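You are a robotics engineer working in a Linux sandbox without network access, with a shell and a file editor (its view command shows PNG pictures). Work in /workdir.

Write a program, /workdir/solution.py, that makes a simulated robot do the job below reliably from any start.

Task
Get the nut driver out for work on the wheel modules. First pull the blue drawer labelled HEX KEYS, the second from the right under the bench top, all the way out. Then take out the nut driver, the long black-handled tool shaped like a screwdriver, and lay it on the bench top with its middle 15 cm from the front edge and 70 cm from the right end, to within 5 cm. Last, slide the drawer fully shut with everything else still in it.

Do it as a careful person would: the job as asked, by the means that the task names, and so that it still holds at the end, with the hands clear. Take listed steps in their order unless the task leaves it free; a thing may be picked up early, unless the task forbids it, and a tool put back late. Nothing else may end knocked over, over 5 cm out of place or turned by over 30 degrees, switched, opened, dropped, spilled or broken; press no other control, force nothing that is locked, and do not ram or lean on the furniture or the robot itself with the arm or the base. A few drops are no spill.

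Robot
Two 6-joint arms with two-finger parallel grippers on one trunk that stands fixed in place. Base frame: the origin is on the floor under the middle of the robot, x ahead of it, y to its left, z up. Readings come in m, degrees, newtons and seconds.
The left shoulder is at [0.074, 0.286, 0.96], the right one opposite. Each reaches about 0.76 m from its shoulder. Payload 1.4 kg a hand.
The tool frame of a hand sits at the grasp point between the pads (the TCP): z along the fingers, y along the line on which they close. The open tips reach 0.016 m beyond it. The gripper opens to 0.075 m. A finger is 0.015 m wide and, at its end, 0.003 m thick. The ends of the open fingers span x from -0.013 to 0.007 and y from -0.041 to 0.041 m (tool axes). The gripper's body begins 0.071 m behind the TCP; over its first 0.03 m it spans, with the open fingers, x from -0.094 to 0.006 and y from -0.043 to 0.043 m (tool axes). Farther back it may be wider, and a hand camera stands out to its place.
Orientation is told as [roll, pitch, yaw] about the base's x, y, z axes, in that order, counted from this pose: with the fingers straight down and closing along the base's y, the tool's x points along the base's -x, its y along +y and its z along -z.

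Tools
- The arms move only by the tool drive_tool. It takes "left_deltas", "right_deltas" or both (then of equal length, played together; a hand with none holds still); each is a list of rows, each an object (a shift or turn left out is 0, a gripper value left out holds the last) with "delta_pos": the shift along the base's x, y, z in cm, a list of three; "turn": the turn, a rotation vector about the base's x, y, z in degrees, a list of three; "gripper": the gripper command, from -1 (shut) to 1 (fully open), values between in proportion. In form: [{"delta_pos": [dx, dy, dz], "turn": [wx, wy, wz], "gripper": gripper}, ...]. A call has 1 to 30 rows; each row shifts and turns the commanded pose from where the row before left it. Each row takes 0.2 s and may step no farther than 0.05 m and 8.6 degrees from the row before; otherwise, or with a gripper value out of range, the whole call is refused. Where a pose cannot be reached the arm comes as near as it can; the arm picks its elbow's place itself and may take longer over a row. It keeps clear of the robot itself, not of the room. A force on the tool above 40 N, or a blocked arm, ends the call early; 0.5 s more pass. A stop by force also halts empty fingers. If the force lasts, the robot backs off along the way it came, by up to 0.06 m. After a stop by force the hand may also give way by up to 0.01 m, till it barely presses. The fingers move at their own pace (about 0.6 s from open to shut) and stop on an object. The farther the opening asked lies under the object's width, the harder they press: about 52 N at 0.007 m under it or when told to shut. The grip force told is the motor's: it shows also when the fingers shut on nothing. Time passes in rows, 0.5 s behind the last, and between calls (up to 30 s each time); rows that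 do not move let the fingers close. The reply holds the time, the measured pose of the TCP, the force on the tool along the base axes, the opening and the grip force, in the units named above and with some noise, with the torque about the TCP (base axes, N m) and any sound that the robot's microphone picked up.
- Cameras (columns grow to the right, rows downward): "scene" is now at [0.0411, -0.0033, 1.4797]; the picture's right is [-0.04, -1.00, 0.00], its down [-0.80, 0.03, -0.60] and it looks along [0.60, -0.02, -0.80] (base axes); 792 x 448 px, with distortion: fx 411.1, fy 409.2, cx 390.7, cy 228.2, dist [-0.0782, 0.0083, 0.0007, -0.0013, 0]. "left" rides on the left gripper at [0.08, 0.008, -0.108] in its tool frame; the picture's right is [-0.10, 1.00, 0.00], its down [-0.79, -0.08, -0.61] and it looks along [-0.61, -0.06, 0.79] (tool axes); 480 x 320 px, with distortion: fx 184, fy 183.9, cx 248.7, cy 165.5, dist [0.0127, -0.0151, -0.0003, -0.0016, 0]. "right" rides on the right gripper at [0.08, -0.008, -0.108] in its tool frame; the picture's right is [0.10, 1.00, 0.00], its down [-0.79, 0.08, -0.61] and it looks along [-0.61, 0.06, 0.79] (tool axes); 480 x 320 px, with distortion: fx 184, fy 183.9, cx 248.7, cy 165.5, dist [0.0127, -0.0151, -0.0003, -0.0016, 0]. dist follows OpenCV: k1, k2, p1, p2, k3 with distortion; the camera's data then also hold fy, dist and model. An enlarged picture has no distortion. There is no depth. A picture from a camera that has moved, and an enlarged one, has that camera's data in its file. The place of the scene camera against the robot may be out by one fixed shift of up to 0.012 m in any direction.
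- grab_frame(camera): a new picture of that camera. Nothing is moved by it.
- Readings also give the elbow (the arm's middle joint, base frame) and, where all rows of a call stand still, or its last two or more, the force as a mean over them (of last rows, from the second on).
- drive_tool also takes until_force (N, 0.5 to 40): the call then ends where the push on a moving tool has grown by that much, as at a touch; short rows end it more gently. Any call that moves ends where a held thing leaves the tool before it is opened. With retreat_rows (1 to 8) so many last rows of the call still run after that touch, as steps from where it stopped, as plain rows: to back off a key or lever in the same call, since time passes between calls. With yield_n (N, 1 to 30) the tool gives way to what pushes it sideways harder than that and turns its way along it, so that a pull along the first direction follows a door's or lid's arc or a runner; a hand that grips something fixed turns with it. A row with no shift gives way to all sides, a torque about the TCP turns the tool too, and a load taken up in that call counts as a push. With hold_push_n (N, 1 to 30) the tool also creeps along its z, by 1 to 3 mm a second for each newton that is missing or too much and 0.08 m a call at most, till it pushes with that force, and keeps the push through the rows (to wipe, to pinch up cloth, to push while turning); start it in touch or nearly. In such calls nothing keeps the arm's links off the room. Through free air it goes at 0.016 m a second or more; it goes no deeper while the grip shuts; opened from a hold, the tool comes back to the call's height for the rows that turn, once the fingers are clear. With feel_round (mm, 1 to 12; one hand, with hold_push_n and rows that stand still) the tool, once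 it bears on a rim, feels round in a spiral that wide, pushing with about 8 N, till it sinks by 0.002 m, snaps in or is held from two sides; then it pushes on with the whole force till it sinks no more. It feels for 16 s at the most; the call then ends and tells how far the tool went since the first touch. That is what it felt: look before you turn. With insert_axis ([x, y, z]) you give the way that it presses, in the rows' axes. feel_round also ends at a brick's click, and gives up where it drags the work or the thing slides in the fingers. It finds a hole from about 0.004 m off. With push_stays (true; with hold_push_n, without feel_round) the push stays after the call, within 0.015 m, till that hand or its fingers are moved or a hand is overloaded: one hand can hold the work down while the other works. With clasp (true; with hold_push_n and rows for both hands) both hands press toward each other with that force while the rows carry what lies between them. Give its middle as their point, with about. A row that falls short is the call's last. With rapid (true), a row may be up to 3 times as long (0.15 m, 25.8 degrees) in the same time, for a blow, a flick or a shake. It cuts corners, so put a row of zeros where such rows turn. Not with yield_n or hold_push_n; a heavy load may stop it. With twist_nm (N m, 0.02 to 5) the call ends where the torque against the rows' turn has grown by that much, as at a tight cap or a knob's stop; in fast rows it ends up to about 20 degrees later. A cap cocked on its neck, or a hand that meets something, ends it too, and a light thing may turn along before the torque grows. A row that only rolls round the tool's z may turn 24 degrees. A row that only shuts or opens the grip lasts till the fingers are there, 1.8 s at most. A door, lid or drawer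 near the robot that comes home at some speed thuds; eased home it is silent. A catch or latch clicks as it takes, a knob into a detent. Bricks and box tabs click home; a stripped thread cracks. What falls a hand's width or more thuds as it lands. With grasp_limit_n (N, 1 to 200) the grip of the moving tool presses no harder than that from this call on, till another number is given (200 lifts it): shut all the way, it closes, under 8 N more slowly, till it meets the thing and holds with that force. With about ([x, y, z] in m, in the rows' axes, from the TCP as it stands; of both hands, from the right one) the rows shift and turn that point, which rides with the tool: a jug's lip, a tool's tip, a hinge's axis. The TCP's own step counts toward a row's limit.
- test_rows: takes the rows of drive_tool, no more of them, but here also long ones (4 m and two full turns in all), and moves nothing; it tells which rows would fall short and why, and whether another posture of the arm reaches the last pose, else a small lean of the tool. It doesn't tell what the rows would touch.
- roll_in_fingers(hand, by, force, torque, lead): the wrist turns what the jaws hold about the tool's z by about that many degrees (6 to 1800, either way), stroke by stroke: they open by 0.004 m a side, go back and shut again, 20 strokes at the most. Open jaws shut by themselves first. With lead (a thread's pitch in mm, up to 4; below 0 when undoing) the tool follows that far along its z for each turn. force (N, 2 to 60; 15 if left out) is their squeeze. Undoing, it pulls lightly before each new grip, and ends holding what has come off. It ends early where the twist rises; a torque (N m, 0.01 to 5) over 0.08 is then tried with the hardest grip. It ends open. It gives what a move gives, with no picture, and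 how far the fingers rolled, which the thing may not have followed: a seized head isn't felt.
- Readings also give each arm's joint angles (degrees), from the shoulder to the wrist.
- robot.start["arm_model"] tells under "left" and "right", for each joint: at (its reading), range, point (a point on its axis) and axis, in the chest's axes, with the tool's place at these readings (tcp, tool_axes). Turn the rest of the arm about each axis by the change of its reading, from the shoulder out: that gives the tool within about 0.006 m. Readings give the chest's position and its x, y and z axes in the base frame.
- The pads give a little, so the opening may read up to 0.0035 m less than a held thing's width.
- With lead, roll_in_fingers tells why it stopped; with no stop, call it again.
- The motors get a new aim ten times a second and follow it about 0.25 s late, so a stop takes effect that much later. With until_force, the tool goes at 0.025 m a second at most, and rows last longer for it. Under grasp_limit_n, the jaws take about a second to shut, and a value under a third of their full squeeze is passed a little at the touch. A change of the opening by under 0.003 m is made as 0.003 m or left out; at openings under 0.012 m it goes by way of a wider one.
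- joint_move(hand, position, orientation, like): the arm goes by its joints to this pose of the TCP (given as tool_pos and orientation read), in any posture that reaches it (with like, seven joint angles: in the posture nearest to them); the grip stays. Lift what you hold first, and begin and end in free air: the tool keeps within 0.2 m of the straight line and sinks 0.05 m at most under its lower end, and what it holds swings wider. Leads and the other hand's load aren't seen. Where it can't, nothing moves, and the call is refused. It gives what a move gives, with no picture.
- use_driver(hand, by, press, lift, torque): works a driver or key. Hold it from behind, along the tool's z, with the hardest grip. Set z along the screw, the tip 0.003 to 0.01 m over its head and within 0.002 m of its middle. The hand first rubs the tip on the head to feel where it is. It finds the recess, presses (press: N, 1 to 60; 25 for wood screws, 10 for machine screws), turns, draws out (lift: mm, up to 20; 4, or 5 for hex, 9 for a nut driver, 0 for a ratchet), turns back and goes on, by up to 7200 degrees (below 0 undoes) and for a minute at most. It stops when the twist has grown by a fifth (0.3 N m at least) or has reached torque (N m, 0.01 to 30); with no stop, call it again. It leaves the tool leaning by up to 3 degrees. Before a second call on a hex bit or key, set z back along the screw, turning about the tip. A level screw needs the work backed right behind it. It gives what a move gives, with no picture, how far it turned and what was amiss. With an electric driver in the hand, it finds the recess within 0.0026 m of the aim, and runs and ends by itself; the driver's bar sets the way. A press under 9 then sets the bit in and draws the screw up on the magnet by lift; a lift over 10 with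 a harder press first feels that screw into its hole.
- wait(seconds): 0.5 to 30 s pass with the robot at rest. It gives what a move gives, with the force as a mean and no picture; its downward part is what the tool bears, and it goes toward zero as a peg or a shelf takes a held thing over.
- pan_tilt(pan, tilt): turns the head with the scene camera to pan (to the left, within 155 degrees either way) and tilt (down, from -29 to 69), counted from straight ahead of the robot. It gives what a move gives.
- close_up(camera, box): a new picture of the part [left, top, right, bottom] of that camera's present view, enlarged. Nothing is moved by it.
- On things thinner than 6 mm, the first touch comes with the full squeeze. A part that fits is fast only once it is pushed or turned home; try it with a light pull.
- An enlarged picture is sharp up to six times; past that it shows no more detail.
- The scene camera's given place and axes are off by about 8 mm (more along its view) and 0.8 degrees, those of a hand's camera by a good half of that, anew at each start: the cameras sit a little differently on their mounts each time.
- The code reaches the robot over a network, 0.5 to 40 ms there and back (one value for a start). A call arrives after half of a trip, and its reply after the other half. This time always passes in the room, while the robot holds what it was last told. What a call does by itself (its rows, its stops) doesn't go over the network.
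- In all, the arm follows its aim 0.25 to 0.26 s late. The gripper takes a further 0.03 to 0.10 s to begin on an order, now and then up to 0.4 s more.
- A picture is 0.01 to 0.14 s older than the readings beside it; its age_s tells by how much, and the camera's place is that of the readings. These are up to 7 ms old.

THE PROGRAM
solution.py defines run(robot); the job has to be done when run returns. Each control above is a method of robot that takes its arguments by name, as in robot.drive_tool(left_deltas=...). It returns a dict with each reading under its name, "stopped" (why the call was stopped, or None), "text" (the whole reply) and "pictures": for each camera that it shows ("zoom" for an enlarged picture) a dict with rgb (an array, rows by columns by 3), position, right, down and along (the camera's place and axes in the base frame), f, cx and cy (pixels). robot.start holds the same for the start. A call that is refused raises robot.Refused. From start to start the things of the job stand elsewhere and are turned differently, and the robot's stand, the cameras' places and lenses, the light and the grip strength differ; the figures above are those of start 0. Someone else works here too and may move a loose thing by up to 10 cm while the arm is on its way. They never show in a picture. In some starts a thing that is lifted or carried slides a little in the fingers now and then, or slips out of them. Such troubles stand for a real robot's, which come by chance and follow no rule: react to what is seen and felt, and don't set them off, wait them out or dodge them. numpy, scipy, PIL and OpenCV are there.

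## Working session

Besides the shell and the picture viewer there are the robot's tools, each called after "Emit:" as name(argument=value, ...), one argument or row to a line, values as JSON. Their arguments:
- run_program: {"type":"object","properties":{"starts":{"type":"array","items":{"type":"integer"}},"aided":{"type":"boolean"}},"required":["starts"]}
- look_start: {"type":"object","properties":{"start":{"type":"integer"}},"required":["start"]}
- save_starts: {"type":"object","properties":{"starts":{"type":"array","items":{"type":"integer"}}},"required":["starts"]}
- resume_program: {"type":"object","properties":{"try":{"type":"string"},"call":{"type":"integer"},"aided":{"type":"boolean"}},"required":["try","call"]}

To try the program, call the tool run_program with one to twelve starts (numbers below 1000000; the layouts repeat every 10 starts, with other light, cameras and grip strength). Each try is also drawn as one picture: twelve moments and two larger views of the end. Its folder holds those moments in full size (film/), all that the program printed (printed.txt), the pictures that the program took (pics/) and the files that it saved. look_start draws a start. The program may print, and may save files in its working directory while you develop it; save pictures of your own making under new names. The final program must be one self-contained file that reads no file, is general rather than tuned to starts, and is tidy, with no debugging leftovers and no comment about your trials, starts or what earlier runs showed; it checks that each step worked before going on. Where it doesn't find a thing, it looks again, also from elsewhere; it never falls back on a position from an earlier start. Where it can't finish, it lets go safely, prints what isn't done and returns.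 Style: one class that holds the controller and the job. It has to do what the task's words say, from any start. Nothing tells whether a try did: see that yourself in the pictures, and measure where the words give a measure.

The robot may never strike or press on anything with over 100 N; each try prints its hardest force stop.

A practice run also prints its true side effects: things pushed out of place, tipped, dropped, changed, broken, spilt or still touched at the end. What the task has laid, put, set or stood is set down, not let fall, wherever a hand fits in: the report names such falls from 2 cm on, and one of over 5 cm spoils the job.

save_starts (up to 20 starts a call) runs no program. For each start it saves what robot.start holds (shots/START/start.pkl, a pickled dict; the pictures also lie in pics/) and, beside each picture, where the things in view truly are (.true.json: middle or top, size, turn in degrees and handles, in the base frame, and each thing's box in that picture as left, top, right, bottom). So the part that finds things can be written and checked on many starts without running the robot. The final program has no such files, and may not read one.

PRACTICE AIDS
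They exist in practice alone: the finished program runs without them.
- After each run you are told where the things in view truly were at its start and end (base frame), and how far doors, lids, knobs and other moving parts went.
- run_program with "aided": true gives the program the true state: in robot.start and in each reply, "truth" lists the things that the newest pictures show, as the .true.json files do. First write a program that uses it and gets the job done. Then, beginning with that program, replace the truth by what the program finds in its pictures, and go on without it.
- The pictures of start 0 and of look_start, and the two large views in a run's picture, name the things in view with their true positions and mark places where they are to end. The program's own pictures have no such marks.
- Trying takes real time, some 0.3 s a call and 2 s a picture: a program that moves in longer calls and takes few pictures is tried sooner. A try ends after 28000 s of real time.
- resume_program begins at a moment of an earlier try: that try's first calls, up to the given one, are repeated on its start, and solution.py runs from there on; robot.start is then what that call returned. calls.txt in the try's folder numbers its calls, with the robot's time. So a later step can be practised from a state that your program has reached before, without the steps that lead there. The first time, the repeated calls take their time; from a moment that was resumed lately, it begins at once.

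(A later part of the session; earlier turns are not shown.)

```bash
cd /workdir; ls; ls dev runs; cat dev/job.py
```

```text
dev
m1.png
m2.png
pics
runs
shots
solution.py
start0
dev:
base.py
e1.py
e2.py
e3.py
geo.py
hook.py
job.py
kin.py
mont.py
t1.py
t2.py
t3.py
t4.py
t5.py
t6.py

runs:
002_start1
003_start0
004_start0
005_start0
005_start1
005_start2
006_start0
006_start2
007_start0
007_start2
008_start0
"""Open the HEX KEYS drawer, lay its nut driver on the bench top and shut the drawer.

The left hand works the drawer and the right hand carries the nut driver.
Bench coordinates: x runs inward from the front edge, y leftward from the right end,
z upward from the floor. Lengths are in metres, angles in degrees.
"""
import itertools

import cv2
import numpy as np
from scipy.spatial.transform import Rotation

UP = np.array([0.0, 0.0, 1.0])
FINGERS_DOWN = np.diag([-1.0, 1.0, -1.0])


class NutDriverJob:
    """Controller, sight and job. A step that cannot be done raises RuntimeError."""

    # The bench and its drawers.
    TOP_Z, TOP_UNDER_Z = 0.86, 0.82
    BAR_Z, BAR_X, BAR_LENGTH = 0.724, -0.014, 0.14
    DRAWER_WIDTH, DRAWER_STROKE = 0.5, 0.4
    DRAWER_FACE, DRAWER_FLOOR_Z, DRAWER_RIM_Z = 0.034, 0.689, 0.78

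    # The nut driver, measured from the middle of its handle toward its socket.
    HANDLE_RADIUS, BUTT, MIDDLE, TIP = 0.015, -0.055, 0.06, 0.174
    GRIP_AT = 0.01
    GOAL = (0.15, 0.70)

    # The hands. HAND holds spheres (x, y, z, radius in the tool frame) that cover one.
    PARK = {"left": (0.22, 0.45, 1.02), "right": (0.25, -0.48, 1.02)}
    HAND = np.array([
        [-0.003, -0.028, 0.006, 0.010], [-0.003, 0.028, 0.006, 0.010],
        [-0.020, -0.038, -0.030, 0.018], [-0.020, 0.038, -0.030, 0.018],
        [-0.040, -0.045, -0.060, 0.018], [-0.040, 0.045, -0.060, 0.018],
        [-0.078, -0.030, -0.087, 0.020], [-0.078, 0.030, -0.087, 0.020],
        [-0.010, -0.030, -0.087, 0.020], [-0.010, 0.030, -0.087, 0.020],
        [-0.044, 0.000, -0.125, 0.040], [-0.044, 0.000, -0.185, 0.055],
        [0.080, 0.000, -0.108, 0.022]])
    ELBOW, ELBOW_RANGE = 3, (18.0, 166.0)
    BAR_IN_GRIP = 0.008
    OPEN_PITCH = 75.0
    CARRY_Z = 0.925

    def __init__(self, robot):
        self.robot = robot
        self.state = robot.start
        self.aim = {hand: self.pose(hand) for hand in self.PARK}
        self.corner = np.zeros(3)
        self.axes = np.eye(3)
        self.shut_bar = None
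        self.bar = None
        self.bar_grip = None
        self.sight_error = np.zeros(3)

    # ------------------------------------------------------------------ geometry

    @staticmethod
    def turn(axis, degrees):
        return Rotation.from_rotvec(np.radians(degrees) * np.asarray(axis, float)).as_matrix()

    @staticmethod
    def unit(vector):
        return vector / np.linalg.norm(vector)

    def to_base(self, points):
        return self.corner + np.asarray(points, float) @ self.axes.T

    def to_bench(self, points):
        return (np.asarray(points, float) - self.corner) @ self.axes

    def forward(self, hand, joints):
        """Tool positions, tool axes, joint places and joint axes for rows of joint angles."""
        model = self.robot.start["arm_model"][hand]
        count = len(joints)
        turned = np.tile(np.array(self.robot.start["chest axes"]).T, (count, 1, 1))
        shift = np.tile(np.array(self.robot.start["chest position"]), (count, 1))
        places, axes = [], []
        for angles, point, axis in zip((joints - model["at"]).T, np.array(model["point"]),
                                       np.array(model["axis"])):
            places.append(turned @ point + shift)
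            axes.append(turned @ axis)
            turned = turned @ self.turn(axis, angles[:, None])
            shift = places[-1] - turned @ point
        return (turned @ np.array(model["tcp"]) + shift, turned @ np.array(model["tool_axes"]).T,
                np.stack(places, 1), np.stack(axes, 1))

    def solve(self, hand, poses):
        """Joint angles for poses, and the degrees each has to spare (negative: out of reach)."""
        model = self.robot.start["arm_model"][hand]
        positions, frames = (np.array(part) for part in zip(*poses))
        low, high = np.array(model["range"]).T
        movable = high > low
        joints = np.tile(np.clip([0.0, 30.0, 0.0, 90.0, 30.0, 90.0, 0.0], low, high), (len(poses), 1))
        for _ in range(40):
            tool, frame, places, axes = self.forward(hand, joints)
            twist = Rotation.from_matrix(frames @ frame.transpose(0, 2, 1)).as_rotvec()
            error = np.hstack([positions - tool, 0.2 * twist])
            jacobian = np.concatenate([np.cross(axes, tool[:, None] - places), 0.2 * axes], 2)
            normal = jacobian @ jacobian.transpose(0, 2, 1) + 2e-4 * np.eye(len(low))
            step = np.degrees(np.linalg.solve(normal, jacobian @ error[..., None])[..., 0])
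            step /= np.maximum(1.0, np.abs(step).max(1, keepdims=True) / 15.0)
            joints = np.clip(joints + step, low, high)
        low[self.ELBOW], high[self.ELBOW] = self.ELBOW_RANGE
        spare = np.minimum(joints - low, high - joints)[:, movable].min(1)
        missed = 1000 * np.linalg.norm(error, axis=1)
        return joints, np.where(missed < 2.0, spare, np.minimum(spare, 0.0) - missed)

    def clearance(self, poses):
        """How far a hand at each pose stays from the bench top and the open drawer's walls."""
        positions, frames = (np.array(part) for part in zip(*poses))
        points = self.to_bench(positions[:, None] + self.HAND[:, :3] @ frames.transpose(0, 2, 1))
        x, y, _ = self.to_bench(self.bar)
        front, right, left = x + self.DRAWER_FACE, y - self.DRAWER_WIDTH / 2, y + self.DRAWER_WIDTH / 2
        rim = self.DRAWER_RIM_Z
        boxes = np.array([[(0.0, 0.0, rim), (1.0, 3.0, self.TOP_Z)],
                          [(front, right, 0.0), (front + 0.03, left, rim)],
                          [(front, right, 0.0), (1.0, right + 0.025, rim)],
                          [(front, left - 0.025, 0.0), (1.0, left, rim)]])
        points = points[:, :, None]
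        gaps = np.linalg.norm(points - np.clip(points, boxes[:, 0], boxes[:, 1]), axis=3)
        return (gaps.min(2) - self.HAND[:, 3]).min(1)

    # ------------------------------------------------------------------ motion

    def pose(self, hand):
        frame = Rotation.from_euler("xyz", self.state[hand + "_orientation"], degrees=True).as_matrix()
        return np.array(self.state[hand + "_tool_pos"]), frame @ FINGERS_DOWN

    def gap(self, hand):
        return self.state[hand + "_finger_gap"]

    def drive(self, hand, poses):
        """Command one pose a row. False if the robot cut the motion short."""
        for first in range(0, len(poses), 30):
            rows = []
            for position, frame in poses[first:first + 30]:
                last_position, last_frame = self.aim[hand]
                twist = Rotation.from_matrix(frame @ last_frame.T).as_rotvec(degrees=True)
                rows.append({"delta_pos": (100 * (position - last_position)).tolist(), "turn": twist.tolist()})
                self.aim[hand] = (position, frame)
            self.state = self.robot.drive_tool(**{hand + "_deltas": rows})
            if self.state["stopped"]:
                self.aim[hand] = self.pose(hand)
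                return False
        return True

    def follow(self, hand, path, speed):
        """Go along path(share of the way, 0 to 1), easing in and out; speed is the peak in m/s."""
        shares = np.linspace(0.0, 1.0, 41)
        positions, frames = (np.array(part) for part in zip(*map(path, shares)))
        turns = Rotation.from_matrix(frames[1:] @ frames[:-1].transpose(0, 2, 1)).magnitude()
        rows = np.maximum(np.linalg.norm(np.diff(positions, axis=0), axis=1) / (0.2 * speed),
                          np.degrees(turns) / 7.5)
        rows = np.concatenate([[0.0], np.cumsum(rows + 1e-6)])
        count = int(np.ceil(rows[-1] * np.pi / 2))
        eased = rows[-1] * (1 - np.cos(np.pi * np.arange(1, count + 1) / count)) / 2
        return self.drive(hand, [path(share) for share in np.interp(eased, rows, shares)])

    def blend(self, start, end, share):
        twist = Rotation.from_matrix(end[1] @ start[1].T).as_rotvec(degrees=True)
        return start[0] + share * (end[0] - start[0]), self.turn(twist, share) @ start[1]

    def move(self, hand, pose, speed=0.15):
        """Go to the pose in a straight line."""
        start = self.aim[hand]
        return self.follow(hand, lambda share: self.blend(start, pose, share), speed)

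    def shift(self, hand, by, speed=0.1):
        position, frame = self.aim[hand]
        return self.move(hand, (position + by, frame), speed)

    def swing(self, hand, pose, speed=0.22):
        """Go to the pose along a straight line in joint space."""
        start_position, start_frame = self.aim[hand]
        first = np.array(self.state[hand + "_joint angles"])
        last = self.solve(hand, [pose])[0][0]
        positions, frames = self.forward(hand, first[None])[:2]
        offset = (start_position - positions[0], start_frame @ frames[0].T)

        def path(share):
            position, frame = self.forward(hand, (first + share * (last - first))[None])[:2]
            rest = self.blend(offset, (np.zeros(3), np.eye(3)), share)
            return position[0] + rest[0], rest[1] @ frame[0]

        return self.follow(hand, path, speed)

    def settle(self, hand, pose):
        """In free air, take up the sag of the soft joints until the hand reads this pose."""
        for _ in range(3):
            self.aim[hand] = self.pose(hand)
            if np.linalg.norm(self.aim[hand][0] - pose[0]) < 0.003:
                return True
            if not self.move(hand, pose):
                return False
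        self.aim[hand] = self.pose(hand)
        return np.linalg.norm(self.aim[hand][0] - pose[0]) < 0.012

    def relax(self, hand):
        """Bring the command back to where the hand is, so that it no longer presses."""
        return self.move(hand, self.pose(hand), 0.05)

    def feel(self, hand, way, limit, step=0.003):
        """Step along a direction until the hand stops following. True if it met something.

        Joint friction swamps the force reading, so the travel of the steps decides.
        """
        travels, pushes = [], []
        for _ in range(int(np.ceil(limit / step))):
            before = self.pose(hand)[0]
            position, frame = self.aim[hand]
            if not self.drive(hand, [(position + step * way, frame)]):
                return "force" in self.state["stopped"]
            travels.append((self.pose(hand)[0] - before) @ way / step)
            pushes.append(-way @ self.state[hand + "_contact_force"])
            if len(travels) > 2:
                pressing = pushes[-1] > np.median(pushes[:-1]) + 8.0
                if sum(travels[-2:]) < 0.7 or (travels[-1] < 0.35 and pressing):
                    return True
        return False

    def fingers(self, hand, gap):
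        """Set the opening; 0 shuts with the full squeeze."""
        self.state = self.robot.drive_tool(**{hand + "_deltas": [{"gripper": gap / 0.0375 - 1}]})

    def within_reach(self, hand, position, frame):
        """The pose, with the fingers leant away from the shoulder as far as it takes to reach it."""
        shoulder = self.forward(hand, np.array([self.state[hand + "_joint angles"]]))[2][0, 0]
        hinge = self.unit(np.cross(position - shoulder, UP))
        poses = [(position, self.turn(hinge, lean) @ frame) for lean in range(0, 50, 4)]
        return poses[int(np.argmax(np.minimum(self.solve(hand, poses)[1], 10.0)))]

    def rise(self, hand):
        """Lift the hand above the level of the bench top."""
        position, frame = self.aim[hand]
        if position[2] > self.CARRY_Z:
            return True
        return self.move(hand, self.within_reach(hand, np.append(position[:2], self.CARRY_Z), frame))

    def park(self, hand):
        self.rise(hand)
        home = (np.array(self.PARK[hand]), FINGERS_DOWN)
        self.swing(hand, home)
        if not self.settle(hand, home):
            raise RuntimeError(f"the {hand} arm could not be moved clear")

    # ------------------------------------------------------------------ cameras

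    @staticmethod
    def project(picture, points):
        """Pixels of base-frame points; those outside the lens's field land outside the picture."""
        view = (points - picture["position"]) @ np.array([picture[k] for k in ("right", "down", "along")]).T
        depth = np.maximum(view[..., 2], 1e-3)
        x, y = view[..., 0] / depth, view[..., 1] / depth
        k1, k2, p1, p2 = picture.get("dist", np.zeros(4))[:4]
        r2 = x * x + y * y
        radial = 1 + k1 * r2 + k2 * r2 * r2
        column = picture["cx"] + picture["f"] * (x * radial + 2 * p1 * x * y + p2 * (r2 + 2 * x * x))
        row = picture["cy"] + picture.get("fy", picture["f"]) * (
            y * radial + p1 * (r2 + 2 * y * y) + 2 * p2 * x * y)
        return np.where((r2 < 3.3)[..., None], np.stack([column, row], -1), -100.0)

    def sample(self, picture, points, blur=0.8):
        """Log colours that the picture shows at a grid of points, and which of them it shows."""
        pixels = self.project(picture, points).astype(np.float32)
        image = cv2.GaussianBlur(picture["rgb"].astype(np.float32), (0, 0), blur)
        height, width = image.shape[:2]
        seen = ((pixels >= 0) & (pixels <= (width - 1, height - 1))).all(-1)
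        colours = cv2.remap(image, pixels, None, cv2.INTER_LINEAR, borderMode=cv2.BORDER_REPLICATE)
        return np.log(colours + 4.0), seen

    @staticmethod
    def grid(origin, first, firsts, second, seconds):
        return origin + firsts[:, None, None] * first + seconds[None, :, None] * second

    def wood_and_blue(self, picture, points):
        """Where the grid shows wood, where blue paint, and where it is in the picture at all."""
        whole = np.log(picture["rgb"][::4, ::4] + 4.0)
        tints = whole[..., 0] - whole[..., 2]
        grey = np.median(tints[(tints > -0.15) & (tints < 0.42)])
        colours, seen = self.sample(picture, points)
        tint = colours[..., 0] - colours[..., 2] - grey
        return seen & (tint > 0.27), seen & (tint < -0.3), seen

    def snap(self, camera):
        return self.robot.grab_frame(camera=camera)["pictures"][camera]

    def look(self, pan, tilt):
        self.state = self.robot.pan_tilt(pan=float(pan), tilt=float(np.clip(tilt, -29, 69)))

    def close_look(self, point, radius):
        """Turn the head to a point and enlarge what lies within the radius of it."""
        eye = self.robot.start["pictures"]["scene"]
        ahead = point - eye["position"]
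        self.look(np.degrees(np.arctan2(point[1], point[0])),
                  np.degrees(np.arctan2(-ahead[2], np.hypot(*ahead[:2]))))
        height, width = eye["rgb"].shape[:2]
        half = eye["f"] * radius / np.linalg.norm(ahead)
        box = np.clip([eye["cx"] - half, eye["cy"] - half, eye["cx"] + half, eye["cy"] + half],
< truncated lines 339-532 >
...ide the held drawer by about the distance and ease it against its stop."""
        first = self.bar_in_hand()
        start = self.aim["left"]
        end = self.bar_pose(first + max(distance - 0.02, 0.0) * way)
        if not self.follow("left", lambda share: self.blend(start, end, share), 0.1) or not self.holds_bar():
            return False
        left_over = distance - 0.02 - (self.bar_in_hand() - first) @ way
        if left_over > 0.005:
            self.shift("left", left_over * way, 0.04)
        return self.feel("left", way, 0.07, 0.004) and self.holds_bar()

    def see_drawer(self, out):
        """Look how far the drawer is out, expecting about this far."""
        guess = self.shut_bar - out * self.axes[:, 0]
        seen = self.bar_from_above(guess, 0.04, 0.05)
        if seen is None:
            seen = self.bar_from_above(self.shut_bar - self.DRAWER_STROKE / 2 * self.axes[:, 0], 0.04, 0.22)
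        if seen is None:
            raise RuntimeError("the drawer's handle was lost from sight")
        return seen

    def open_drawer(self):
        outward = -self.axes[:, 0]
        for _ in range(4):
            out, felt, at_stop = self.drawn_out(self.bar), None, False
            if self.grab_bar(look=True):
                first = self.bar_in_hand()
                at_stop = self.slide_drawer(outward, self.DRAWER_STROKE - out)
                self.relax("left")
                felt = self.bar_in_hand() if self.holds_bar() else None
                out += (self.bar_in_hand() - first) @ outward
                self.leave_bar()
            self.park("left")
            self.bar = self.see_drawer(out)
            if at_stop and felt is not None and self.drawn_out(self.bar) > self.DRAWER_STROKE - 0.025:
                self.sight_error = felt - self.bar
                return
        raise RuntimeError("the drawer could not be pulled all the way out")

    def shut_drawer(self):
        inward = self.axes[:, 0]
        shut_sight = None
        for attempt in range(4):
            seen = self.see_drawer(self.drawn_out(self.bar))
            out = self.drawn_out(seen)
            self.bar = seen + self.sight_error * (attempt == 0)
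            at_stop = False
            if self.grab_bar(look=attempt > 0):
                at_stop = self.slide_drawer(inward, out)
                self.leave_bar()
            self.park("left")
            self.bar = self.see_drawer(0.0)
            if at_stop and self.drawn_out(self.bar) < 0.008:
                return
        raise RuntimeError("the drawer could not be shut")

    # ------------------------------------------------------------------ finding the nut driver

    def survey_surface(self, picture, centre, half_x, half_y):
        """A view from above at the centre's height: its points, black plastic, and all that is not wood."""
        xs, ys = np.arange(-half_x, half_x, 0.002), np.arange(-half_y, half_y, 0.002)
        points = self.grid(centre, self.axes[:, 0], xs, self.axes[:, 1], ys)
        colours, seen = self.sample(picture, points)
        tint, light = colours[..., 0] - colours[..., 2], colours.mean(2)
        wood = seen & (tint > 0.4)
        if wood.sum() < 500:
            return points, np.zeros(seen.shape, bool), np.ones(seen.shape, bool)
        greyness = np.median(tint[wood]) - tint
        black = seen & (greyness > 0.22) & (light < np.median(light[wood]) - 0.4)
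        local = cv2.medianBlur(np.uint8(np.clip(light * 45, 0, 255)), 21) / 45.0
        return points, black, seen & ((np.abs(greyness) > 0.25) | (np.abs(light - local) > 0.25))

    def handle_candidates(self, black):
        """(score, row, column, angle) of the places shaped most like the handle, best first."""
        rows, columns = np.mgrid[-38:39, -38:39] * 0.002
        best, angles = np.zeros(black.shape, np.float32), np.zeros(black.shape)
        for angle in np.radians(np.arange(0, 180, 5)):
            along = np.abs(rows * np.cos(angle) + columns * np.sin(angle))
            across = np.abs(columns * np.cos(angle) - rows * np.sin(angle))
            body = (along < 0.05) & (across < 0.011)
            rim = (along < 0.072) & (across < 0.028) & ((along > 0.06) | (across > 0.02))
            score = cv2.filter2D(black.astype(np.float32), -1, body / body.sum() - rim / rim.sum())
            angles[score > best] = angle
            best = np.maximum(best, score)
        found = []
        while best.max() > 0.5 and len(found) < 5:
            row, column = np.unravel_index(np.argmax(best), best.shape)
            found.append((best[row, column], row, column, angles[row, column]))
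            cv2.circle(best, (int(column), int(row)), 20, 0.0, -1)
        return found

    def fit_handle(self, points, black, row, column, angle):
        """The middle and the axis of the black handle that lies near this cell and angle."""
        body = points[cv2.morphologyEx(np.uint8(black), cv2.MORPH_OPEN, np.ones((5, 5), np.uint8)) > 0]
        middle, axis = points[row, column], self.axes @ (np.cos(angle), np.sin(angle), 0.0)
        for _ in range(3):
            along, across = (body - middle) @ axis, (body - middle) @ np.cross(UP, axis)
            own = body[(np.abs(along) < 0.064) & (np.abs(across) < 0.02)]
            if len(own) < 100:
                break
            middle = own.mean(0)
            axis = np.linalg.svd(own - middle, full_matrices=False)[2][0]
            middle = middle + axis * np.percentile((own - middle) @ axis, (2, 98)).mean()
        return middle, axis

    def shaft_evidence(self, points, other, middle, axis):
        """How much of a thin shaft shows beyond the handle in this direction (up to 1)."""
        best = 0.0
        for swerve in range(-6, 7, 2):
            along = self.turn(UP, swerve) @ axis
            strip = self.grid(middle, along, np.arange(0.07, self.TIP - 0.01, 0.002),
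                              np.cross(UP, along), np.array([-0.016, -0.003, 0.0, 0.003, 0.016]))
            cells = np.float32((strip - points[0, 0]) @ self.axes[:, 1::-1] / 0.002)
            marks = cv2.remap(np.uint8(other), cells, None, cv2.INTER_NEAREST)
            best = max(best, marks[:, 1:4].max(1).mean() - marks[:, ::4].min(1).mean())
        return best

    def find_driver(self, centre, half_x, half_y):
        """The nut driver's handle and its axis toward the socket in this area, or None."""
        picture = self.close_look(centre, np.hypot(half_x, half_y) + 0.03)
        points, black, other = self.survey_surface(picture, centre, half_x + 0.15, half_y + 0.15)
        best_score, best = 0.0, None
        for score, row, column, angle in self.handle_candidates(black):
            middle, axis = self.fit_handle(points, black, row, column, angle)
            if (np.abs((middle - centre) @ self.axes[:, :2]) > (half_x, half_y)).any():
                continue
            for way in (axis, -axis):
                shaft = self.shaft_evidence(points, other, middle, way)
                if shaft > 0.4 and score + shaft > best_score:
                    best_score, best = score + shaft, (middle, way)
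        return best

    def driver_in_drawer(self):
        x, y, _ = self.to_bench(self.bar)
        front = x + self.DRAWER_FACE + 0.02
        centre = self.to_base(((front + 0.1) / 2, y, self.DRAWER_FLOOR_Z + self.HANDLE_RADIUS))
        return self.find_driver(centre, (0.1 - front) / 2, self.DRAWER_WIDTH / 2 - 0.02)

    def goal(self):
        return self.to_base((*self.GOAL, self.TOP_Z + self.HANDLE_RADIUS))

    def driver_on_bench(self):
        return self.find_driver(self.goal(), 0.2, 0.3)

    def handle_below(self, hand, middle, axis):
        """The handle as the hand's camera sees it near the expected place, or None."""
        points, black, _ = self.survey_surface(self.snap(hand), middle, 0.13, 0.13)
        for _, row, column, angle in self.handle_candidates(black):
            found, way = self.fit_handle(points, black, row, column, angle)
            if np.linalg.norm(found - middle) < 0.05 and abs(way @ axis) > 0.93:
                return found, way * np.sign(way @ axis)
        return None

    # ------------------------------------------------------------------ carrying the nut driver

    def driver_pose(self, middle, axis, side, pitch, roll):
        """The hand's pose on the handle: rolled about the driver's axis and pitched along it."""
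        lying = np.column_stack([axis, np.cross(UP, axis), UP])
        frame = lying @ self.turn((1, 0, 0), roll) @ self.turn((0, 1, 0), pitch) @ np.diag([side, -side, -1.0])
        return middle + self.GRIP_AT * axis - 0.003 * frame[:, 2], frame

    def choose_grip(self, hand, middle, axis):
        """The most upright grip that the arm reaches with the hand clear of the furniture."""
        grips = list(itertools.product((-1, 1), (0, -10, 10, -20, 20, -30, 30), range(-30, 31, 5)))
        poses = [self.driver_pose(middle, axis, *grip) for grip in grips]
        hovers = [(position - 0.09 * frame[:, 2], frame) for position, frame in poses]
        aboves = [(position + 0.06 * UP, frame) for position, frame in hovers]
        spare = self.solve(hand, poses + hovers)[1].reshape(2, -1).min(0)
        room = self.clearance(poses + hovers + aboves).reshape(3, -1).min(0)
        merit = (np.minimum(spare, 20.0) + 1000 * np.minimum(room, 0.03)
                 - [0.4 * abs(pitch) + 0.8 * abs(roll) for _, pitch, roll in grips])
        merit[(spare < 3.0) | (room < 0.003)] = -np.inf
        return grips[int(np.argmax(merit))] if np.isfinite(merit.max()) else None

    def choose_laying(self, hand, grip, spot):
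        """The hand's pose that lays the driver's middle on the spot, clear of what stands there."""
        side, pitch, grip_roll = grip
        points, _, other = self.survey_surface(self.close_look(spot, 0.25), spot, 0.2, 0.2)
        taken = points[cv2.morphologyEx(np.uint8(other), cv2.MORPH_OPEN, np.ones((3, 3), np.uint8)) > 0]
        poses, costs = [], []
        for heading in range(0, 360, 15):
            axis = self.turn(UP, heading) @ self.axes[:, 0]
            middle = spot - self.MIDDLE * axis
            beyond = np.clip((taken - middle) @ axis, self.BUTT, self.TIP)[:, None] * axis
            free = np.linalg.norm(taken - middle - beyond, axis=1).min(initial=0.05)
            for roll in range(-35, 36, 5):
                poses.append(self.driver_pose(middle, axis, side, pitch, roll))
                costs.append(0.6 * abs(roll) + 0.2 * abs(roll - grip_roll) - 600 * free)
        hovers = [(position + 0.05 * UP, frame) for position, frame in poses]
        spare = self.solve(hand, poses + hovers)[1].reshape(2, -1).min(0)
        merit = np.where(spare > 3.0, np.minimum(spare, 20.0) - costs, -np.inf)
        return poses[int(np.argmax(merit))] if np.isfinite(merit.max()) else None

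    def holds_driver(self, hand):
        return 0.018 < self.gap(hand) < 0.04

    def pick(self, hand, middle, axis, grip):
        """Grip the handle, steering by the hand's camera. Where it was gripped, or None."""
        position, frame = self.driver_pose(middle, axis, *grip)
        self.fingers(hand, 0.075)
        hover = position - 0.09 * frame[:, 2]
        self.swing(hand, self.within_reach(hand, np.append(hover[:2], max(hover[2], self.CARRY_Z)), frame))
        for height in (0.09, 0.05):
            pose = (position - height * frame[:, 2], frame)
            if not (self.move(hand, pose) and self.settle(hand, pose)):
                return None
            seen = self.handle_below(hand, middle, axis)
            if seen is None:
                return None
            middle, axis = seen
            position, frame = self.driver_pose(middle, axis, *grip)
        way = frame[:, 2]
        self.fingers(hand, 0.054)
        self.settle(hand, (position - 0.04 * way, frame))
        self.shift(hand, 0.022 * way, 0.05)
        if self.feel(hand, way, 0.04):
            self.move(hand, (self.pose(hand)[0] - 0.002 * way, frame))
        self.fingers(hand, 0.0)
        if self.holds_driver(hand) and self.shift(hand, 0.035 * UP, 0.06) and self.holds_driver(hand):
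            return middle, axis
        return None

    def carry(self, hand, middle, axis, laying):
        """Lift the held driver clear of the bench's edge and set it down. False if it was lost."""
        ends = self.to_bench([middle + self.BUTT * axis, middle + self.TIP * axis])
        overhang = ends[:, 0].max() + 0.045
        if middle[2] < self.TOP_Z and overhang > 0:
            self.shift(hand, -overhang * self.axes[:, 0])
        position, frame = laying
        above = (position + 0.05 * UP, frame)
        for step in (lambda: self.rise(hand), lambda: self.swing(hand, above, 0.18),
                     lambda: self.settle(hand, above), lambda: self.shift(hand, -0.032 * UP, 0.06),
                     lambda: self.feel(hand, -UP, 0.045)):
            if not (self.holds_driver(hand) and step()):
                return False
        self.relax(hand)
        return self.holds_driver(hand)

    def let_go(self, hand):
        """Lower whatever is still held until it rests, then open and draw the hand away."""
        if self.holds_driver(hand) and self.state[hand + "_finger_force"] > 10:
            self.feel(hand, -UP, 0.3, 0.005)
            self.relax(hand)
        self.release(hand)

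    def release(self, hand):
        self.fingers(hand, 0.05)
        self.shift(hand, -0.05 * self.aim[hand][1][:, 2])
        self.park(hand)

    def fetch(self, middle, axis):
        """One go at bringing the driver to its place. True if it was set down there."""
        hand = "right"
        grip = self.choose_grip(hand, middle, axis)
        laying = grip and self.choose_laying(hand, grip, self.goal())
        if not laying:
            raise RuntimeError("the nut driver or its place is out of reach")
        gripped = self.pick(hand, middle, axis, grip)
        if gripped and self.carry(hand, *gripped, laying):
            self.release(hand)
            return True
        self.let_go(hand)
        return False

    def lay_out_driver(self):
        set_down = False
        for attempt in range(8):
            driver = self.driver_on_bench() if attempt else None
            if driver and set_down and np.linalg.norm(driver[0] + self.MIDDLE * driver[1] - self.goal()) < 0.03:
                return
            driver = driver or self.driver_in_drawer()
            if driver:
                set_down = self.fetch(*driver)
        raise RuntimeError("the nut driver could not be laid in its place")

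    # ------------------------------------------------------------------ the job

    def run(self):
        for hand in self.PARK:
            self.park(hand)
        self.find_bench()
        self.find_drawer()
        self.choose_bar_grip()
        self.open_drawer()
        self.lay_out_driver()
        self.shut_drawer()
        print("Done.")


def run(robot):
    NutDriverJob(robot).run()
```

```bash
cd /workdir; cat dev/hook.py; cat dev/geo.py; cat dev/mont.py
```

```text
# ---- practice logging ----
import time as _t
np.set_printoptions(precision=3,suppress=True,linewidth=220)
_LOG=open('log.txt','w')
def _log(*a): print(*a,file=_LOG,flush=True)
def _f(v):
    if isinstance(v,np.ndarray): return str(np.round(v,3)) if v.shape!=(3,3) else 'z'+str(np.round(v[:,2],2))
    if isinstance(v,dict): return '{pic}'
    if callable(v): return 'fn'
    if isinstance(v,(tuple,list)): return '('+','.join(_f(x) for x in v)+')' if len(v)<8 else '(..)'
    if isinstance(v,float): return '%.3f'%v
    return str(v)
class _Rob:
    def __init__(s,r): s.r=r; s.start=r.start; s.Refused=r.Refused; s.n=0; s.truth={}
    def __getattr__(s,name):
        def f(**k):
            r=getattr(s.r,name)(**k); s.n+=1
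            for t in r.get('truth',[]):
                s.truth[t['name']]=t
                if t['name']=='nut driver' and r['pictures']: _log('      truth driver',t['centre'],t.get('handles'),t['yaw'],t['tilt'])
            if name=='drive_tool':
                h='left' if 'left_deltas' in k else 'right'
                _log('      #%d t%.1f %s n%d'%(s.n,r['time'],h[0],len(k[h+'_deltas'])),r[h+'_tool_pos'],r[h+'_orientation'],'F',r[h+'_contact_force'],'g',r[h+'_finger_gap'],'q',np.round(r[h+'_joint angles']).astype(int))
                std=('time:','left_','right_','chest ','head pan','left joints allow','right joints allow','stops so far')
                for ln in r['text'].split('\n'):
                    if not ln.startswith(std): _log('  !! #%d'%s.n,ln[:400], '| stopped' if r['stopped'] else '')
                extra=[x for x in r if not x.startswith(('time','left_','right_','chest','head','stopped','text','pictures','truth','left joints','right joints'))]
                if extra: _log('  ?? keys',extra)
            elif r.get('pictures'): _log('      #%d %s'%(s.n,name),k)
            return r
        return f
_depth=[0]
def _wrap(name):
    g=getattr(NutDriverJob,name)
    def f(self,*a,**k):
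        _depth[0]+=1; t=_t.process_time()
        try: r=g(self,*a,**k)
        finally: _depth[0]-=1
        _log('%s%s%s -> %s  [#%d %.1fs]'%('.'*_depth[0],name,_f(a),_f(r),self.robot.n,_t.process_time()-t))
        if name=='find_bench': _log('corner',self.corner,'yaw',np.degrees(np.arctan2(self.axes[1,0],self.axes[0,0])),'goal',self.goal())
        if name=='choose_bar_grip': _log('grip',self.bar_grip)
        if name=='see_drawer': _log('out',self.drawn_out(r))
        return r
    setattr(NutDriverJob,name,f)
for _n in 'find_bench right_end find_bar bar_from_above choose_bar_grip grab_bar slide_drawer see_drawer feel find_driver handle_below choose_grip choose_laying pick carry fetch let_go open_drawer shut_drawer lay_out_driver park'.split():
    if hasattr(NutDriverJob,_n): _wrap(_n)
def run(robot):
    NutDriverJob(_Rob(robot)).run()
import numpy as np, cv2, pickle
np.set_printoptions(precision=4,suppress=True,linewidth=200)
UP=np.array([0,0,1.]); d=np.array([.70711,-.70711,0]); u=np.array([.70711,.70711,0])
def KD(c):
    return np.array([[c['f'],0,c['cx']],[0,c.get('fy',c['f']),c['cy']],[0,0,1]]),np.array(c.get('dist',np.zeros(5)),float)
def proj(c,P):
    P=np.asarray(P,float); R=np.array([c['right'],c['down'],c['along']]); v=(P-c['position'])@R.T
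    x=v[...,0]/v[...,2]; y=v[...,1]/v[...,2]; K,k=KD(c); r2=x*x+y*y; g=1+k[0]*r2+k[1]*r2*r2
    xd=x*g+2*k[2]*x*y+k[3]*(r2+2*x*x); yd=y*g+k[2]*(r2+2*y*y)+2*k[3]*x*y
    return np.stack([K[0,0]*xd+K[0,2],K[1,1]*yd+K[1,2]],-1)
def ray(c,px):
    K,k=KD(c); n=cv2.undistortPoints(np.array(px,float).reshape(-1,1,2),K,k).reshape(-1,2)
    R=np.array([c['right'],c['down'],c['along']]); return np.c_[n,np.ones(len(n))]@R
def hit(c,px,nrm,off):
    r=ray(c,px); t=(off-c['position']@nrm)/(r@nrm); return c['position']+r*t[:,None]
def line(im,c,a,b,col=(0,255,0),s=1):
    P=proj(c,np.linspace(a,b,30))*s
    cv2.polylines(im,[np.int32(P)],False,col,1)
def B(P): P=np.atleast_2d(P); return np.c_[P@u,P@d,P[:,2]]
import json
def load(path):
    c=json.load(open(path[:-4]+'.json')); c={k:(np.array(v) if isinstance(v,list) else v) for k,v in c.items()}
    c['rgb']=cv2.imread(path)[...,::-1].copy(); return c
import sys
from PIL import Image
out=sys.argv[1]; cols=int(sys.argv[2]); fs=sys.argv[3:]
ims=[Image.open(f).convert('RGB') for f in fs]
w=max(i.width for i in ims); h=max(i.height for i in ims)
rows=(len(ims)+cols-1)//cols
W=Image.new('RGB',(w*cols,h*rows))
for k,i in enumerate(ims): W.paste(i,((k%cols)*w,(k//cols)*h))
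W.save(out)
```

```bash
cd /workdir; sed -n 285,490p dev/job.py
```

```text
    def snap(self, camera):
        return self.robot.grab_frame(camera=camera)["pictures"][camera]

    def look(self, pan, tilt):
        self.state = self.robot.pan_tilt(pan=float(pan), tilt=float(np.clip(tilt, -29, 69)))

    def close_look(self, point, radius):
        """Turn the head to a point and enlarge what lies within the radius of it."""
        eye = self.robot.start["pictures"]["scene"]
        ahead = point - eye["position"]
        self.look(np.degrees(np.arctan2(point[1], point[0])),
                  np.degrees(np.arctan2(-ahead[2], np.hypot(*ahead[:2]))))
        height, width = eye["rgb"].shape[:2]
        half = eye["f"] * radius / np.linalg.norm(ahead)
        box = np.clip([eye["cx"] - half, eye["cy"] - half, eye["cx"] + half, eye["cy"] + half],
                      0, [width, height, width, height])
        return self.robot.close_up(camera="scene", box=[int(edge) for edge in box])["pictures"]["zoom"]

    # ------------------------------------------------------------------ finding the bench

    def edge_points(self, picture):
        """Points where the wooden top begins behind the blue drawers."""
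        bearings = np.radians(np.arange(-150.0, 150.0, 0.5))
        rays = np.stack([np.cos(bearings), np.sin(bearings), 0 * bearings], 1)
        foot = np.append(picture["position"][:2], self.TOP_UNDER_Z)
        points = foot + rays[:, None] * np.arange(0.2, 1.7, 0.003)[None, :, None]
        wood, blue, _ = self.wood_and_blue(picture, points)
        wood_sum, blue_sum = np.cumsum(wood, 1), np.cumsum(blue, 1)
        starts = np.zeros_like(wood)
        starts[:, 20:-25] = (wood[:, 20:-25] & ~wood[:, 19:-26]
                             & (wood_sum[:, 45:] - wood_sum[:, 20:-25] > 22)
                             & (blue_sum[:, 20:-25] - blue_sum[:, :-45] > 5))
        return points[starts][:, :2]

    def fit_edge(self, points):
        """Set the bench's axes from the line that most edge points lie on. False if there is none."""
        if len(points) < 40:
            return False
        best = np.zeros(len(points), bool)
        for a, b in itertools.combinations(points[::len(points) // 30], 2):
            if np.linalg.norm(b - a) > 0.2:
                along = self.unit(b - a)
                near = np.abs((points - a) @ [-along[1], along[0]]) < 0.012
                best = near if near.sum() > best.sum() else best
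        if best.sum() < 40:
            return False
        centre = points[best].mean(0)
        inward = np.linalg.svd(points[best] - centre, full_matrices=False)[2][1]
        inward = np.append(inward * np.sign(inward @ centre), 0.0)
        self.axes = np.column_stack([inward, np.cross(UP, inward), UP])
        self.corner = inward * (inward[:2] @ centre)
        return True

    def hidden_by_arm(self, eye, point):
        sight = self.unit(point - eye)
        for hand in self.PARK:
            tool, _, places, _ = self.forward(hand, np.array([self.state[hand + "_joint angles"]]))
            chain = np.vstack([places[0], tool])
            links = np.linspace(chain[:-1], chain[1:], 10).reshape(-1, 3)
            if np.linalg.norm(np.cross(links - eye, sight), axis=1).min() < 0.065:
                return True
        return False

    def right_end(self, picture):
        """Bench y at which the top ends on the right, or None if the picture does not show it."""
        ys = np.arange(-1.6, 0.8, 0.003)
        strip = self.grid(self.corner + self.TOP_Z * UP, self.axes[:, 1], ys,
                          self.axes[:, 0], np.arange(0.025, 0.06, 0.005))
        wood, _, seen = self.wood_and_blue(picture, strip)
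        runs = np.flatnonzero(np.convolve(wood.mean(1) > 0.5, np.ones(6), "valid") == 6)
        if not len(runs) or runs[0] < 20 or not seen[runs[0] - 20:runs[0]].all():
            return None
        return None if self.hidden_by_arm(picture["position"], strip[runs[0], 0]) else ys[runs[0]]

    def find_bench(self):
        """Find the front edge and the right end of the bench top."""
        pictures = []
        for pans, right_hand in (((-15, -60), None), ((30, -100), (0.42, -0.36, 1.02)),
                                 ((-35, -75, 70), (0.36, -0.12, 1.05))):
            if right_hand:
                self.swing("right", (np.array(right_hand), FINGERS_DOWN))
            for pan in pans:
                self.look(pan, 48)
                pictures.append(self.snap("scene"))
            if not self.fit_edge(np.vstack([self.edge_points(picture) for picture in pictures])):
                continue
            ends = [end for end in map(self.right_end, pictures[-len(pans):]) if end is not None]
            if ends:
                self.corner = self.corner + min(ends) * self.axes[:, 1]
                if right_hand:
                    self.park("right")
                return
        raise RuntimeError("the bench's front edge and right end were not found")

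    # ------------------------------------------------------------------ finding the drawer's bar

    def find_bar(self, picture, guess, along_range, across_range):
        """The middle of the bright bar near the guess, at the guess's distance from the camera."""
        cell, along = 0.002, self.axes[:, 1]
        across = self.unit(np.cross(along, guess - picture["position"]))
        alongs = np.arange(-along_range - 0.12, along_range + 0.12, cell)
        acrosses = np.arange(-across_range - 0.02, across_range + 0.02, cell)
        offsets = np.abs(np.arange(-55, 56) * cell)
        bar, beyond = offsets < self.BAR_LENGTH / 2, offsets > self.BAR_LENGTH / 2 + 0.012
        template = (bar / bar.sum() - beyond / beyond.sum())[:, None]
        best_score, best = 0.15, None
        for slope in np.arange(-0.12, 0.121, 0.02):
            points = self.grid(guess, along + slope * across, alongs, across, acrosses)
            colours, seen = self.sample(picture, points, 1.2)
            white = colours.min(2)
            flanks = [np.maximum(np.roll(white, k, 1), np.roll(white, -k, 1)) for k in (3, 5)]
            ridge = np.clip(white - np.minimum(*flanks), 0.0, 0.5) * seen
            scores = cv2.filter2D(ridge, -1, template)[60:-60, 10:-10]
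            i, j = np.unravel_index(np.argmax(scores), scores.shape)
            if scores[i, j] > best_score:
                best_score, best = scores[i, j], points[i + 60, j + 10]
        return best

    def bar_from_above(self, guess, along_range, depth_range):
        """The bar as the head sees it, at the bar's known height; None if it is not seen."""
        for radius in (0.14, 0.3):
            picture = self.close_look(guess, max(along_range, depth_range) + radius)
            spot = self.find_bar(picture, guess, along_range, depth_range)
            if spot is not None:
                eye = picture["position"]
                return eye + (spot - eye) * (self.BAR_Z - eye[2]) / (spot[2] - eye[2])
        return None

    def find_drawer(self):
        """Find the bar of the second drawer from the right, which is one to two widths from the end."""
        guess = self.to_base((self.BAR_X, 1.7 * self.DRAWER_WIDTH, self.BAR_Z))
        for depth_range in (0.03, 0.06):
            self.shut_bar = self.bar_from_above(guess, 0.45 * self.DRAWER_WIDTH, depth_range)
            if self.shut_bar is not None:
                self.bar = self.shut_bar
                return
        raise RuntimeError("the drawer's handle was not found")

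    # ------------------------------------------------------------------ working the drawer

    def drawn_out(self, bar):
        return (self.shut_bar - bar) @ self.axes[:, 0]

    def bar_pose(self, bar, grip=None):
        """The left hand's pose on the bar: nearly level when shut, steep when the drawer is out."""
        side, lean, shut_pitch = grip or self.bar_grip
        share = np.clip(self.drawn_out(bar) / self.DRAWER_STROKE, 0.0, 1.0)
        pitch = shut_pitch + share * (self.OPEN_PITCH - shut_pitch)
        level = np.column_stack([(0, -side, 0), (0, 0, -side), (1, 0, 0)])
        frame = self.axes @ self.turn((0, 1, 0), pitch) @ self.turn(UP, lean) @ level
        return bar + 0.025 * side * self.axes[:, 1] + self.BAR_IN_GRIP * frame[:, 2], frame

    def bar_in_hand(self):
        position, frame = self.pose("left")
        return position - 0.025 * self.bar_grip[0] * self.axes[:, 1] - self.BAR_IN_GRIP * frame[:, 2]

    def choose_bar_grip(self):
        """Choose the hand's side, lean and pitch that leave the joints most room over the stroke."""
        grips = list(itertools.product((-1, 1), (0, -10, 10, 20), (20, 30)))
        stations = [self.shut_bar - out * self.axes[:, 0] for out in (0.0, 0.1, 0.2, 0.3, 0.43)]
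        poses = []
        for grip in grips:
            poses += [self.bar_pose(bar, grip) for bar in stations]
            position, frame = poses[-len(stations)]
            poses.append((position - 0.09 * frame[:, 2], frame))
        spare = self.solve("left", poses)[1].reshape(len(grips), -1).min(1)
        merit = np.minimum(spare, 20.0) - [0.4 * abs(lean) + 0.1 * pitch for _, lean, pitch in grips]
        self.bar_grip = grips[int(np.argmax(merit))]

    def holds_bar(self):
        return 0.007 < self.gap("left") < 0.017

    def grab_bar(self, look):
        """Take hold of the bar; with look, the hand's camera first corrects its place."""
        position, frame = self.bar_pose(self.bar)
        way = frame[:, 2]
        self.fingers("left", 0.04)
        standoff = (position - 0.085 * way, frame)
        if np.linalg.norm(self.aim["left"][0] - standoff[0]) > 0.1:
            self.swing("left", self.within_reach("left", np.append(standoff[0][:2] - 0.03 * way[:2], 0.88), frame))
            self.move("left", standoff)
        if not self.settle("left", standoff):
            return False
        if look:
            spot = self.find_bar(self.snap("left"), self.bar, 0.04, 0.04)
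            if spot is None:
                return False
            position = position + spot - self.bar
        self.settle("left", (position - 0.055 * way, frame))
        if self.drawn_out(self.bar) < 0.02:
            self.shift("left", 0.015 * way)
            if self.feel("left", way, 0.08):
                self.move("left", (self.pose("left")[0] - 0.004 * way, frame))
        else:
            self.move("left", (position, frame), 0.05)
        self.fingers("left", 0.0)
        if self.holds_bar():
            self.relax("left")
            return True
        self.leave_bar()
        return False

    def leave_bar(self):
        self.relax("left")
        self.fingers("left", 0.04)
```

```bash
cd /workdir; ls runs/008_start0 runs/008_start0/*/ | head -80; grep -v "^      #" runs/008_start0/log.txt | grep -v "?? keys" | cut -c1-260
```

```text
runs/008_start0:
calls.txt
film
film.png
log.txt
pics
printed.txt
solution.py

runs/008_start0/film/:
00_0s.png
01_6s.png
02_18s.png
03_29s.png
04_40s.png
05_54s.png
06_69s.png
07_84s.png
08_96s.png
09_112s.png
10_124s.png
11_133s.png

runs/008_start0/pics/:
000_left.json
000_left.png
000_right.json
000_right.png
000_scene.json
000_scene.png
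005_scene.json
005_scene.png
007_scene.json
007_scene.png
009_zoom.json
009_zoom.png
016_left.json
016_left.png
067_zoom.json
067_zoom.png
069_zoom.json
069_zoom.png
072_zoom.json
072_zoom.png
079_right.json
079_right.png
083_right.json
083_right.png
119_zoom.json
119_zoom.png
park(left) -> None  [#1 0.1s]
park(right) -> None  [#2 0.1s]
.right_end({pic}) -> None  [#6 0.0s]
.right_end({pic}) -> -0.505  [#6 0.0s]
find_bench() -> None  [#6 0.5s]
corner [ 0.048 -0.751  0.   ] yaw -44.16948126433063 goal [ 0.643 -0.353  0.875]
.find_bar({pic},[ 0.63  -0.131  0.724],0.225,0.030) -> [ 0.643 -0.12   0.725]  [#8 0.2s]
bar_from_above([ 0.63  -0.131  0.724],0.225,0.030) -> [ 0.643 -0.12   0.724]  [#8 0.2s]
choose_bar_grip() -> None  [#8 0.2s]
grip (-1, 0, 20)
..find_bar({pic},[ 0.643 -0.12   0.724],0.040,0.040) -> [ 0.654 -0.116  0.737]  [#14 0.1s]
  !! #37 left hand out of reach, approached as far as the arm can: row 1 (row 1: the arm is stretched; short by 0.004 m and 0.0 degrees) 
..feel(left,[ 0.674 -0.655 -0.342],0.080) -> True  [#37 0.1s]
.grab_bar() -> True  [#40 0.6s]
..feel(left,[-0.717  0.697 -0.   ],0.070,0.004) -> True  [#48 0.0s]
.slide_drawer([-0.717  0.697 -0.   ],0.400) -> True  [#48 0.1s]
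.park(left) -> None  [#55 0.2s]
      truth driver [0.541, -0.011, 0.704] [[0.492, 0.037, 0.704]] -44.0 0
...find_bar({pic},[0.362 0.154 0.724],0.040,0.050) -> [0.373 0.16  0.725]  [#57 0.2s]
..bar_from_above([0.362 0.154 0.724],0.040,0.050) -> [0.373 0.16  0.724]  [#57 0.2s]
.see_drawer(0.392) -> [0.373 0.16  0.724]  [#57 0.2s]
out 0.3883773875449759
open_drawer() -> None  [#57 1.2s]
      truth driver [0.541, -0.011, 0.704] [[0.492, 0.037, 0.704]] -44.0 0
.find_driver([ 0.572 -0.034  0.704],0.224,0.230) -> ([0.477 0.03  0.704],[ 0.718 -0.696  0.   ])  [#59 1.3s]
..choose_grip(right,[0.477 0.03  0.704],[ 0.718 -0.696  0.   ]) -> (1,10,5)  [#59 0.3s]
..choose_laying(right,(1,10,5),[ 0.643 -0.353  0.875]) -> ([ 0.63  -0.401  0.878],z[ 0.36 -0.27 -0.89])  [#61 0.9s]
      truth driver [0.541, -0.011, 0.704] [[0.492, 0.037, 0.704]] -44.0 0
...handle_below(right,[0.477 0.03  0.704],[ 0.718 -0.696  0.   ]) -> ([0.481 0.063 0.704],[ 0.725 -0.689 -0.   ])  [#67 0.2s]
      truth driver [0.541, -0.011, 0.704] [[0.492, 0.037, 0.704]] -44.0 0
...handle_below(right,[0.481 0.063 0.704],[ 0.725 -0.689 -0.   ]) -> ([0.491 0.102 0.704],[ 0.689 -0.725 -0.   ])  [#70 0.2s]
  !! #72 right hand out of reach, approached as far as the arm can: row 1 (row 1: the arm can't take that pose from this posture; short by 0.009 m and 1.0 degrees) | stopped
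  !! #72 stopped in row 2 (right hand): the force on the tool passed its limit at 40 N (the readings are from after the stop); the commanded pose is now the measured one | stopped
  !! #80 stopped in row 1 (right hand): the force on the tool passed its limit at 40 N (the readings are from after the stop); the commanded pose is now the measured one | stopped
...feel(right,[-0.057  0.185 -0.981],0.040) -> True  [#80 0.0s]
..pick(right,[0.477 0.03  0.704],[ 0.718 -0.696  0.   ],(1,10,5)) -> ([0.491 0.102 0.704],[ 0.689 -0.725 -0.   ])  [#83 0.8s]
...feel(right,[-0. -0. -1.],0.045) -> True  [#93 0.0s]
..carry(right,[0.491 0.102 0.704],[ 0.689 -0.725 -0.   ],([ 0.63  -0.401  0.878],z[ 0.36 -0.27 -0.89])) -> True  [#94 0.4s]
  !! #97 right hand out of reach, approached as far as the arm can: row 24 (row 24: joint 4 at its end (1 is at the shoulder); short by 0.003 m and 1.0 degrees) 
..park(right) -> None  [#98 0.1s]
.fetch([0.477 0.03  0.704],[ 0.718 -0.696  0.   ]) -> True  [#98 2.5s]
      truth driver [0.659, -0.327, 0.875] [[0.641, -0.393, 0.877]] 75.0 43
.find_driver([ 0.643 -0.353  0.875],0.200,0.300) -> ([ 0.621 -0.38   0.875],[0.122 0.993 0.   ])  [#100 0.9s]
..choose_grip(right,[ 0.621 -0.38   0.875],[0.122 0.993 0.   ]) -> None  [#100 0.4s]
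```

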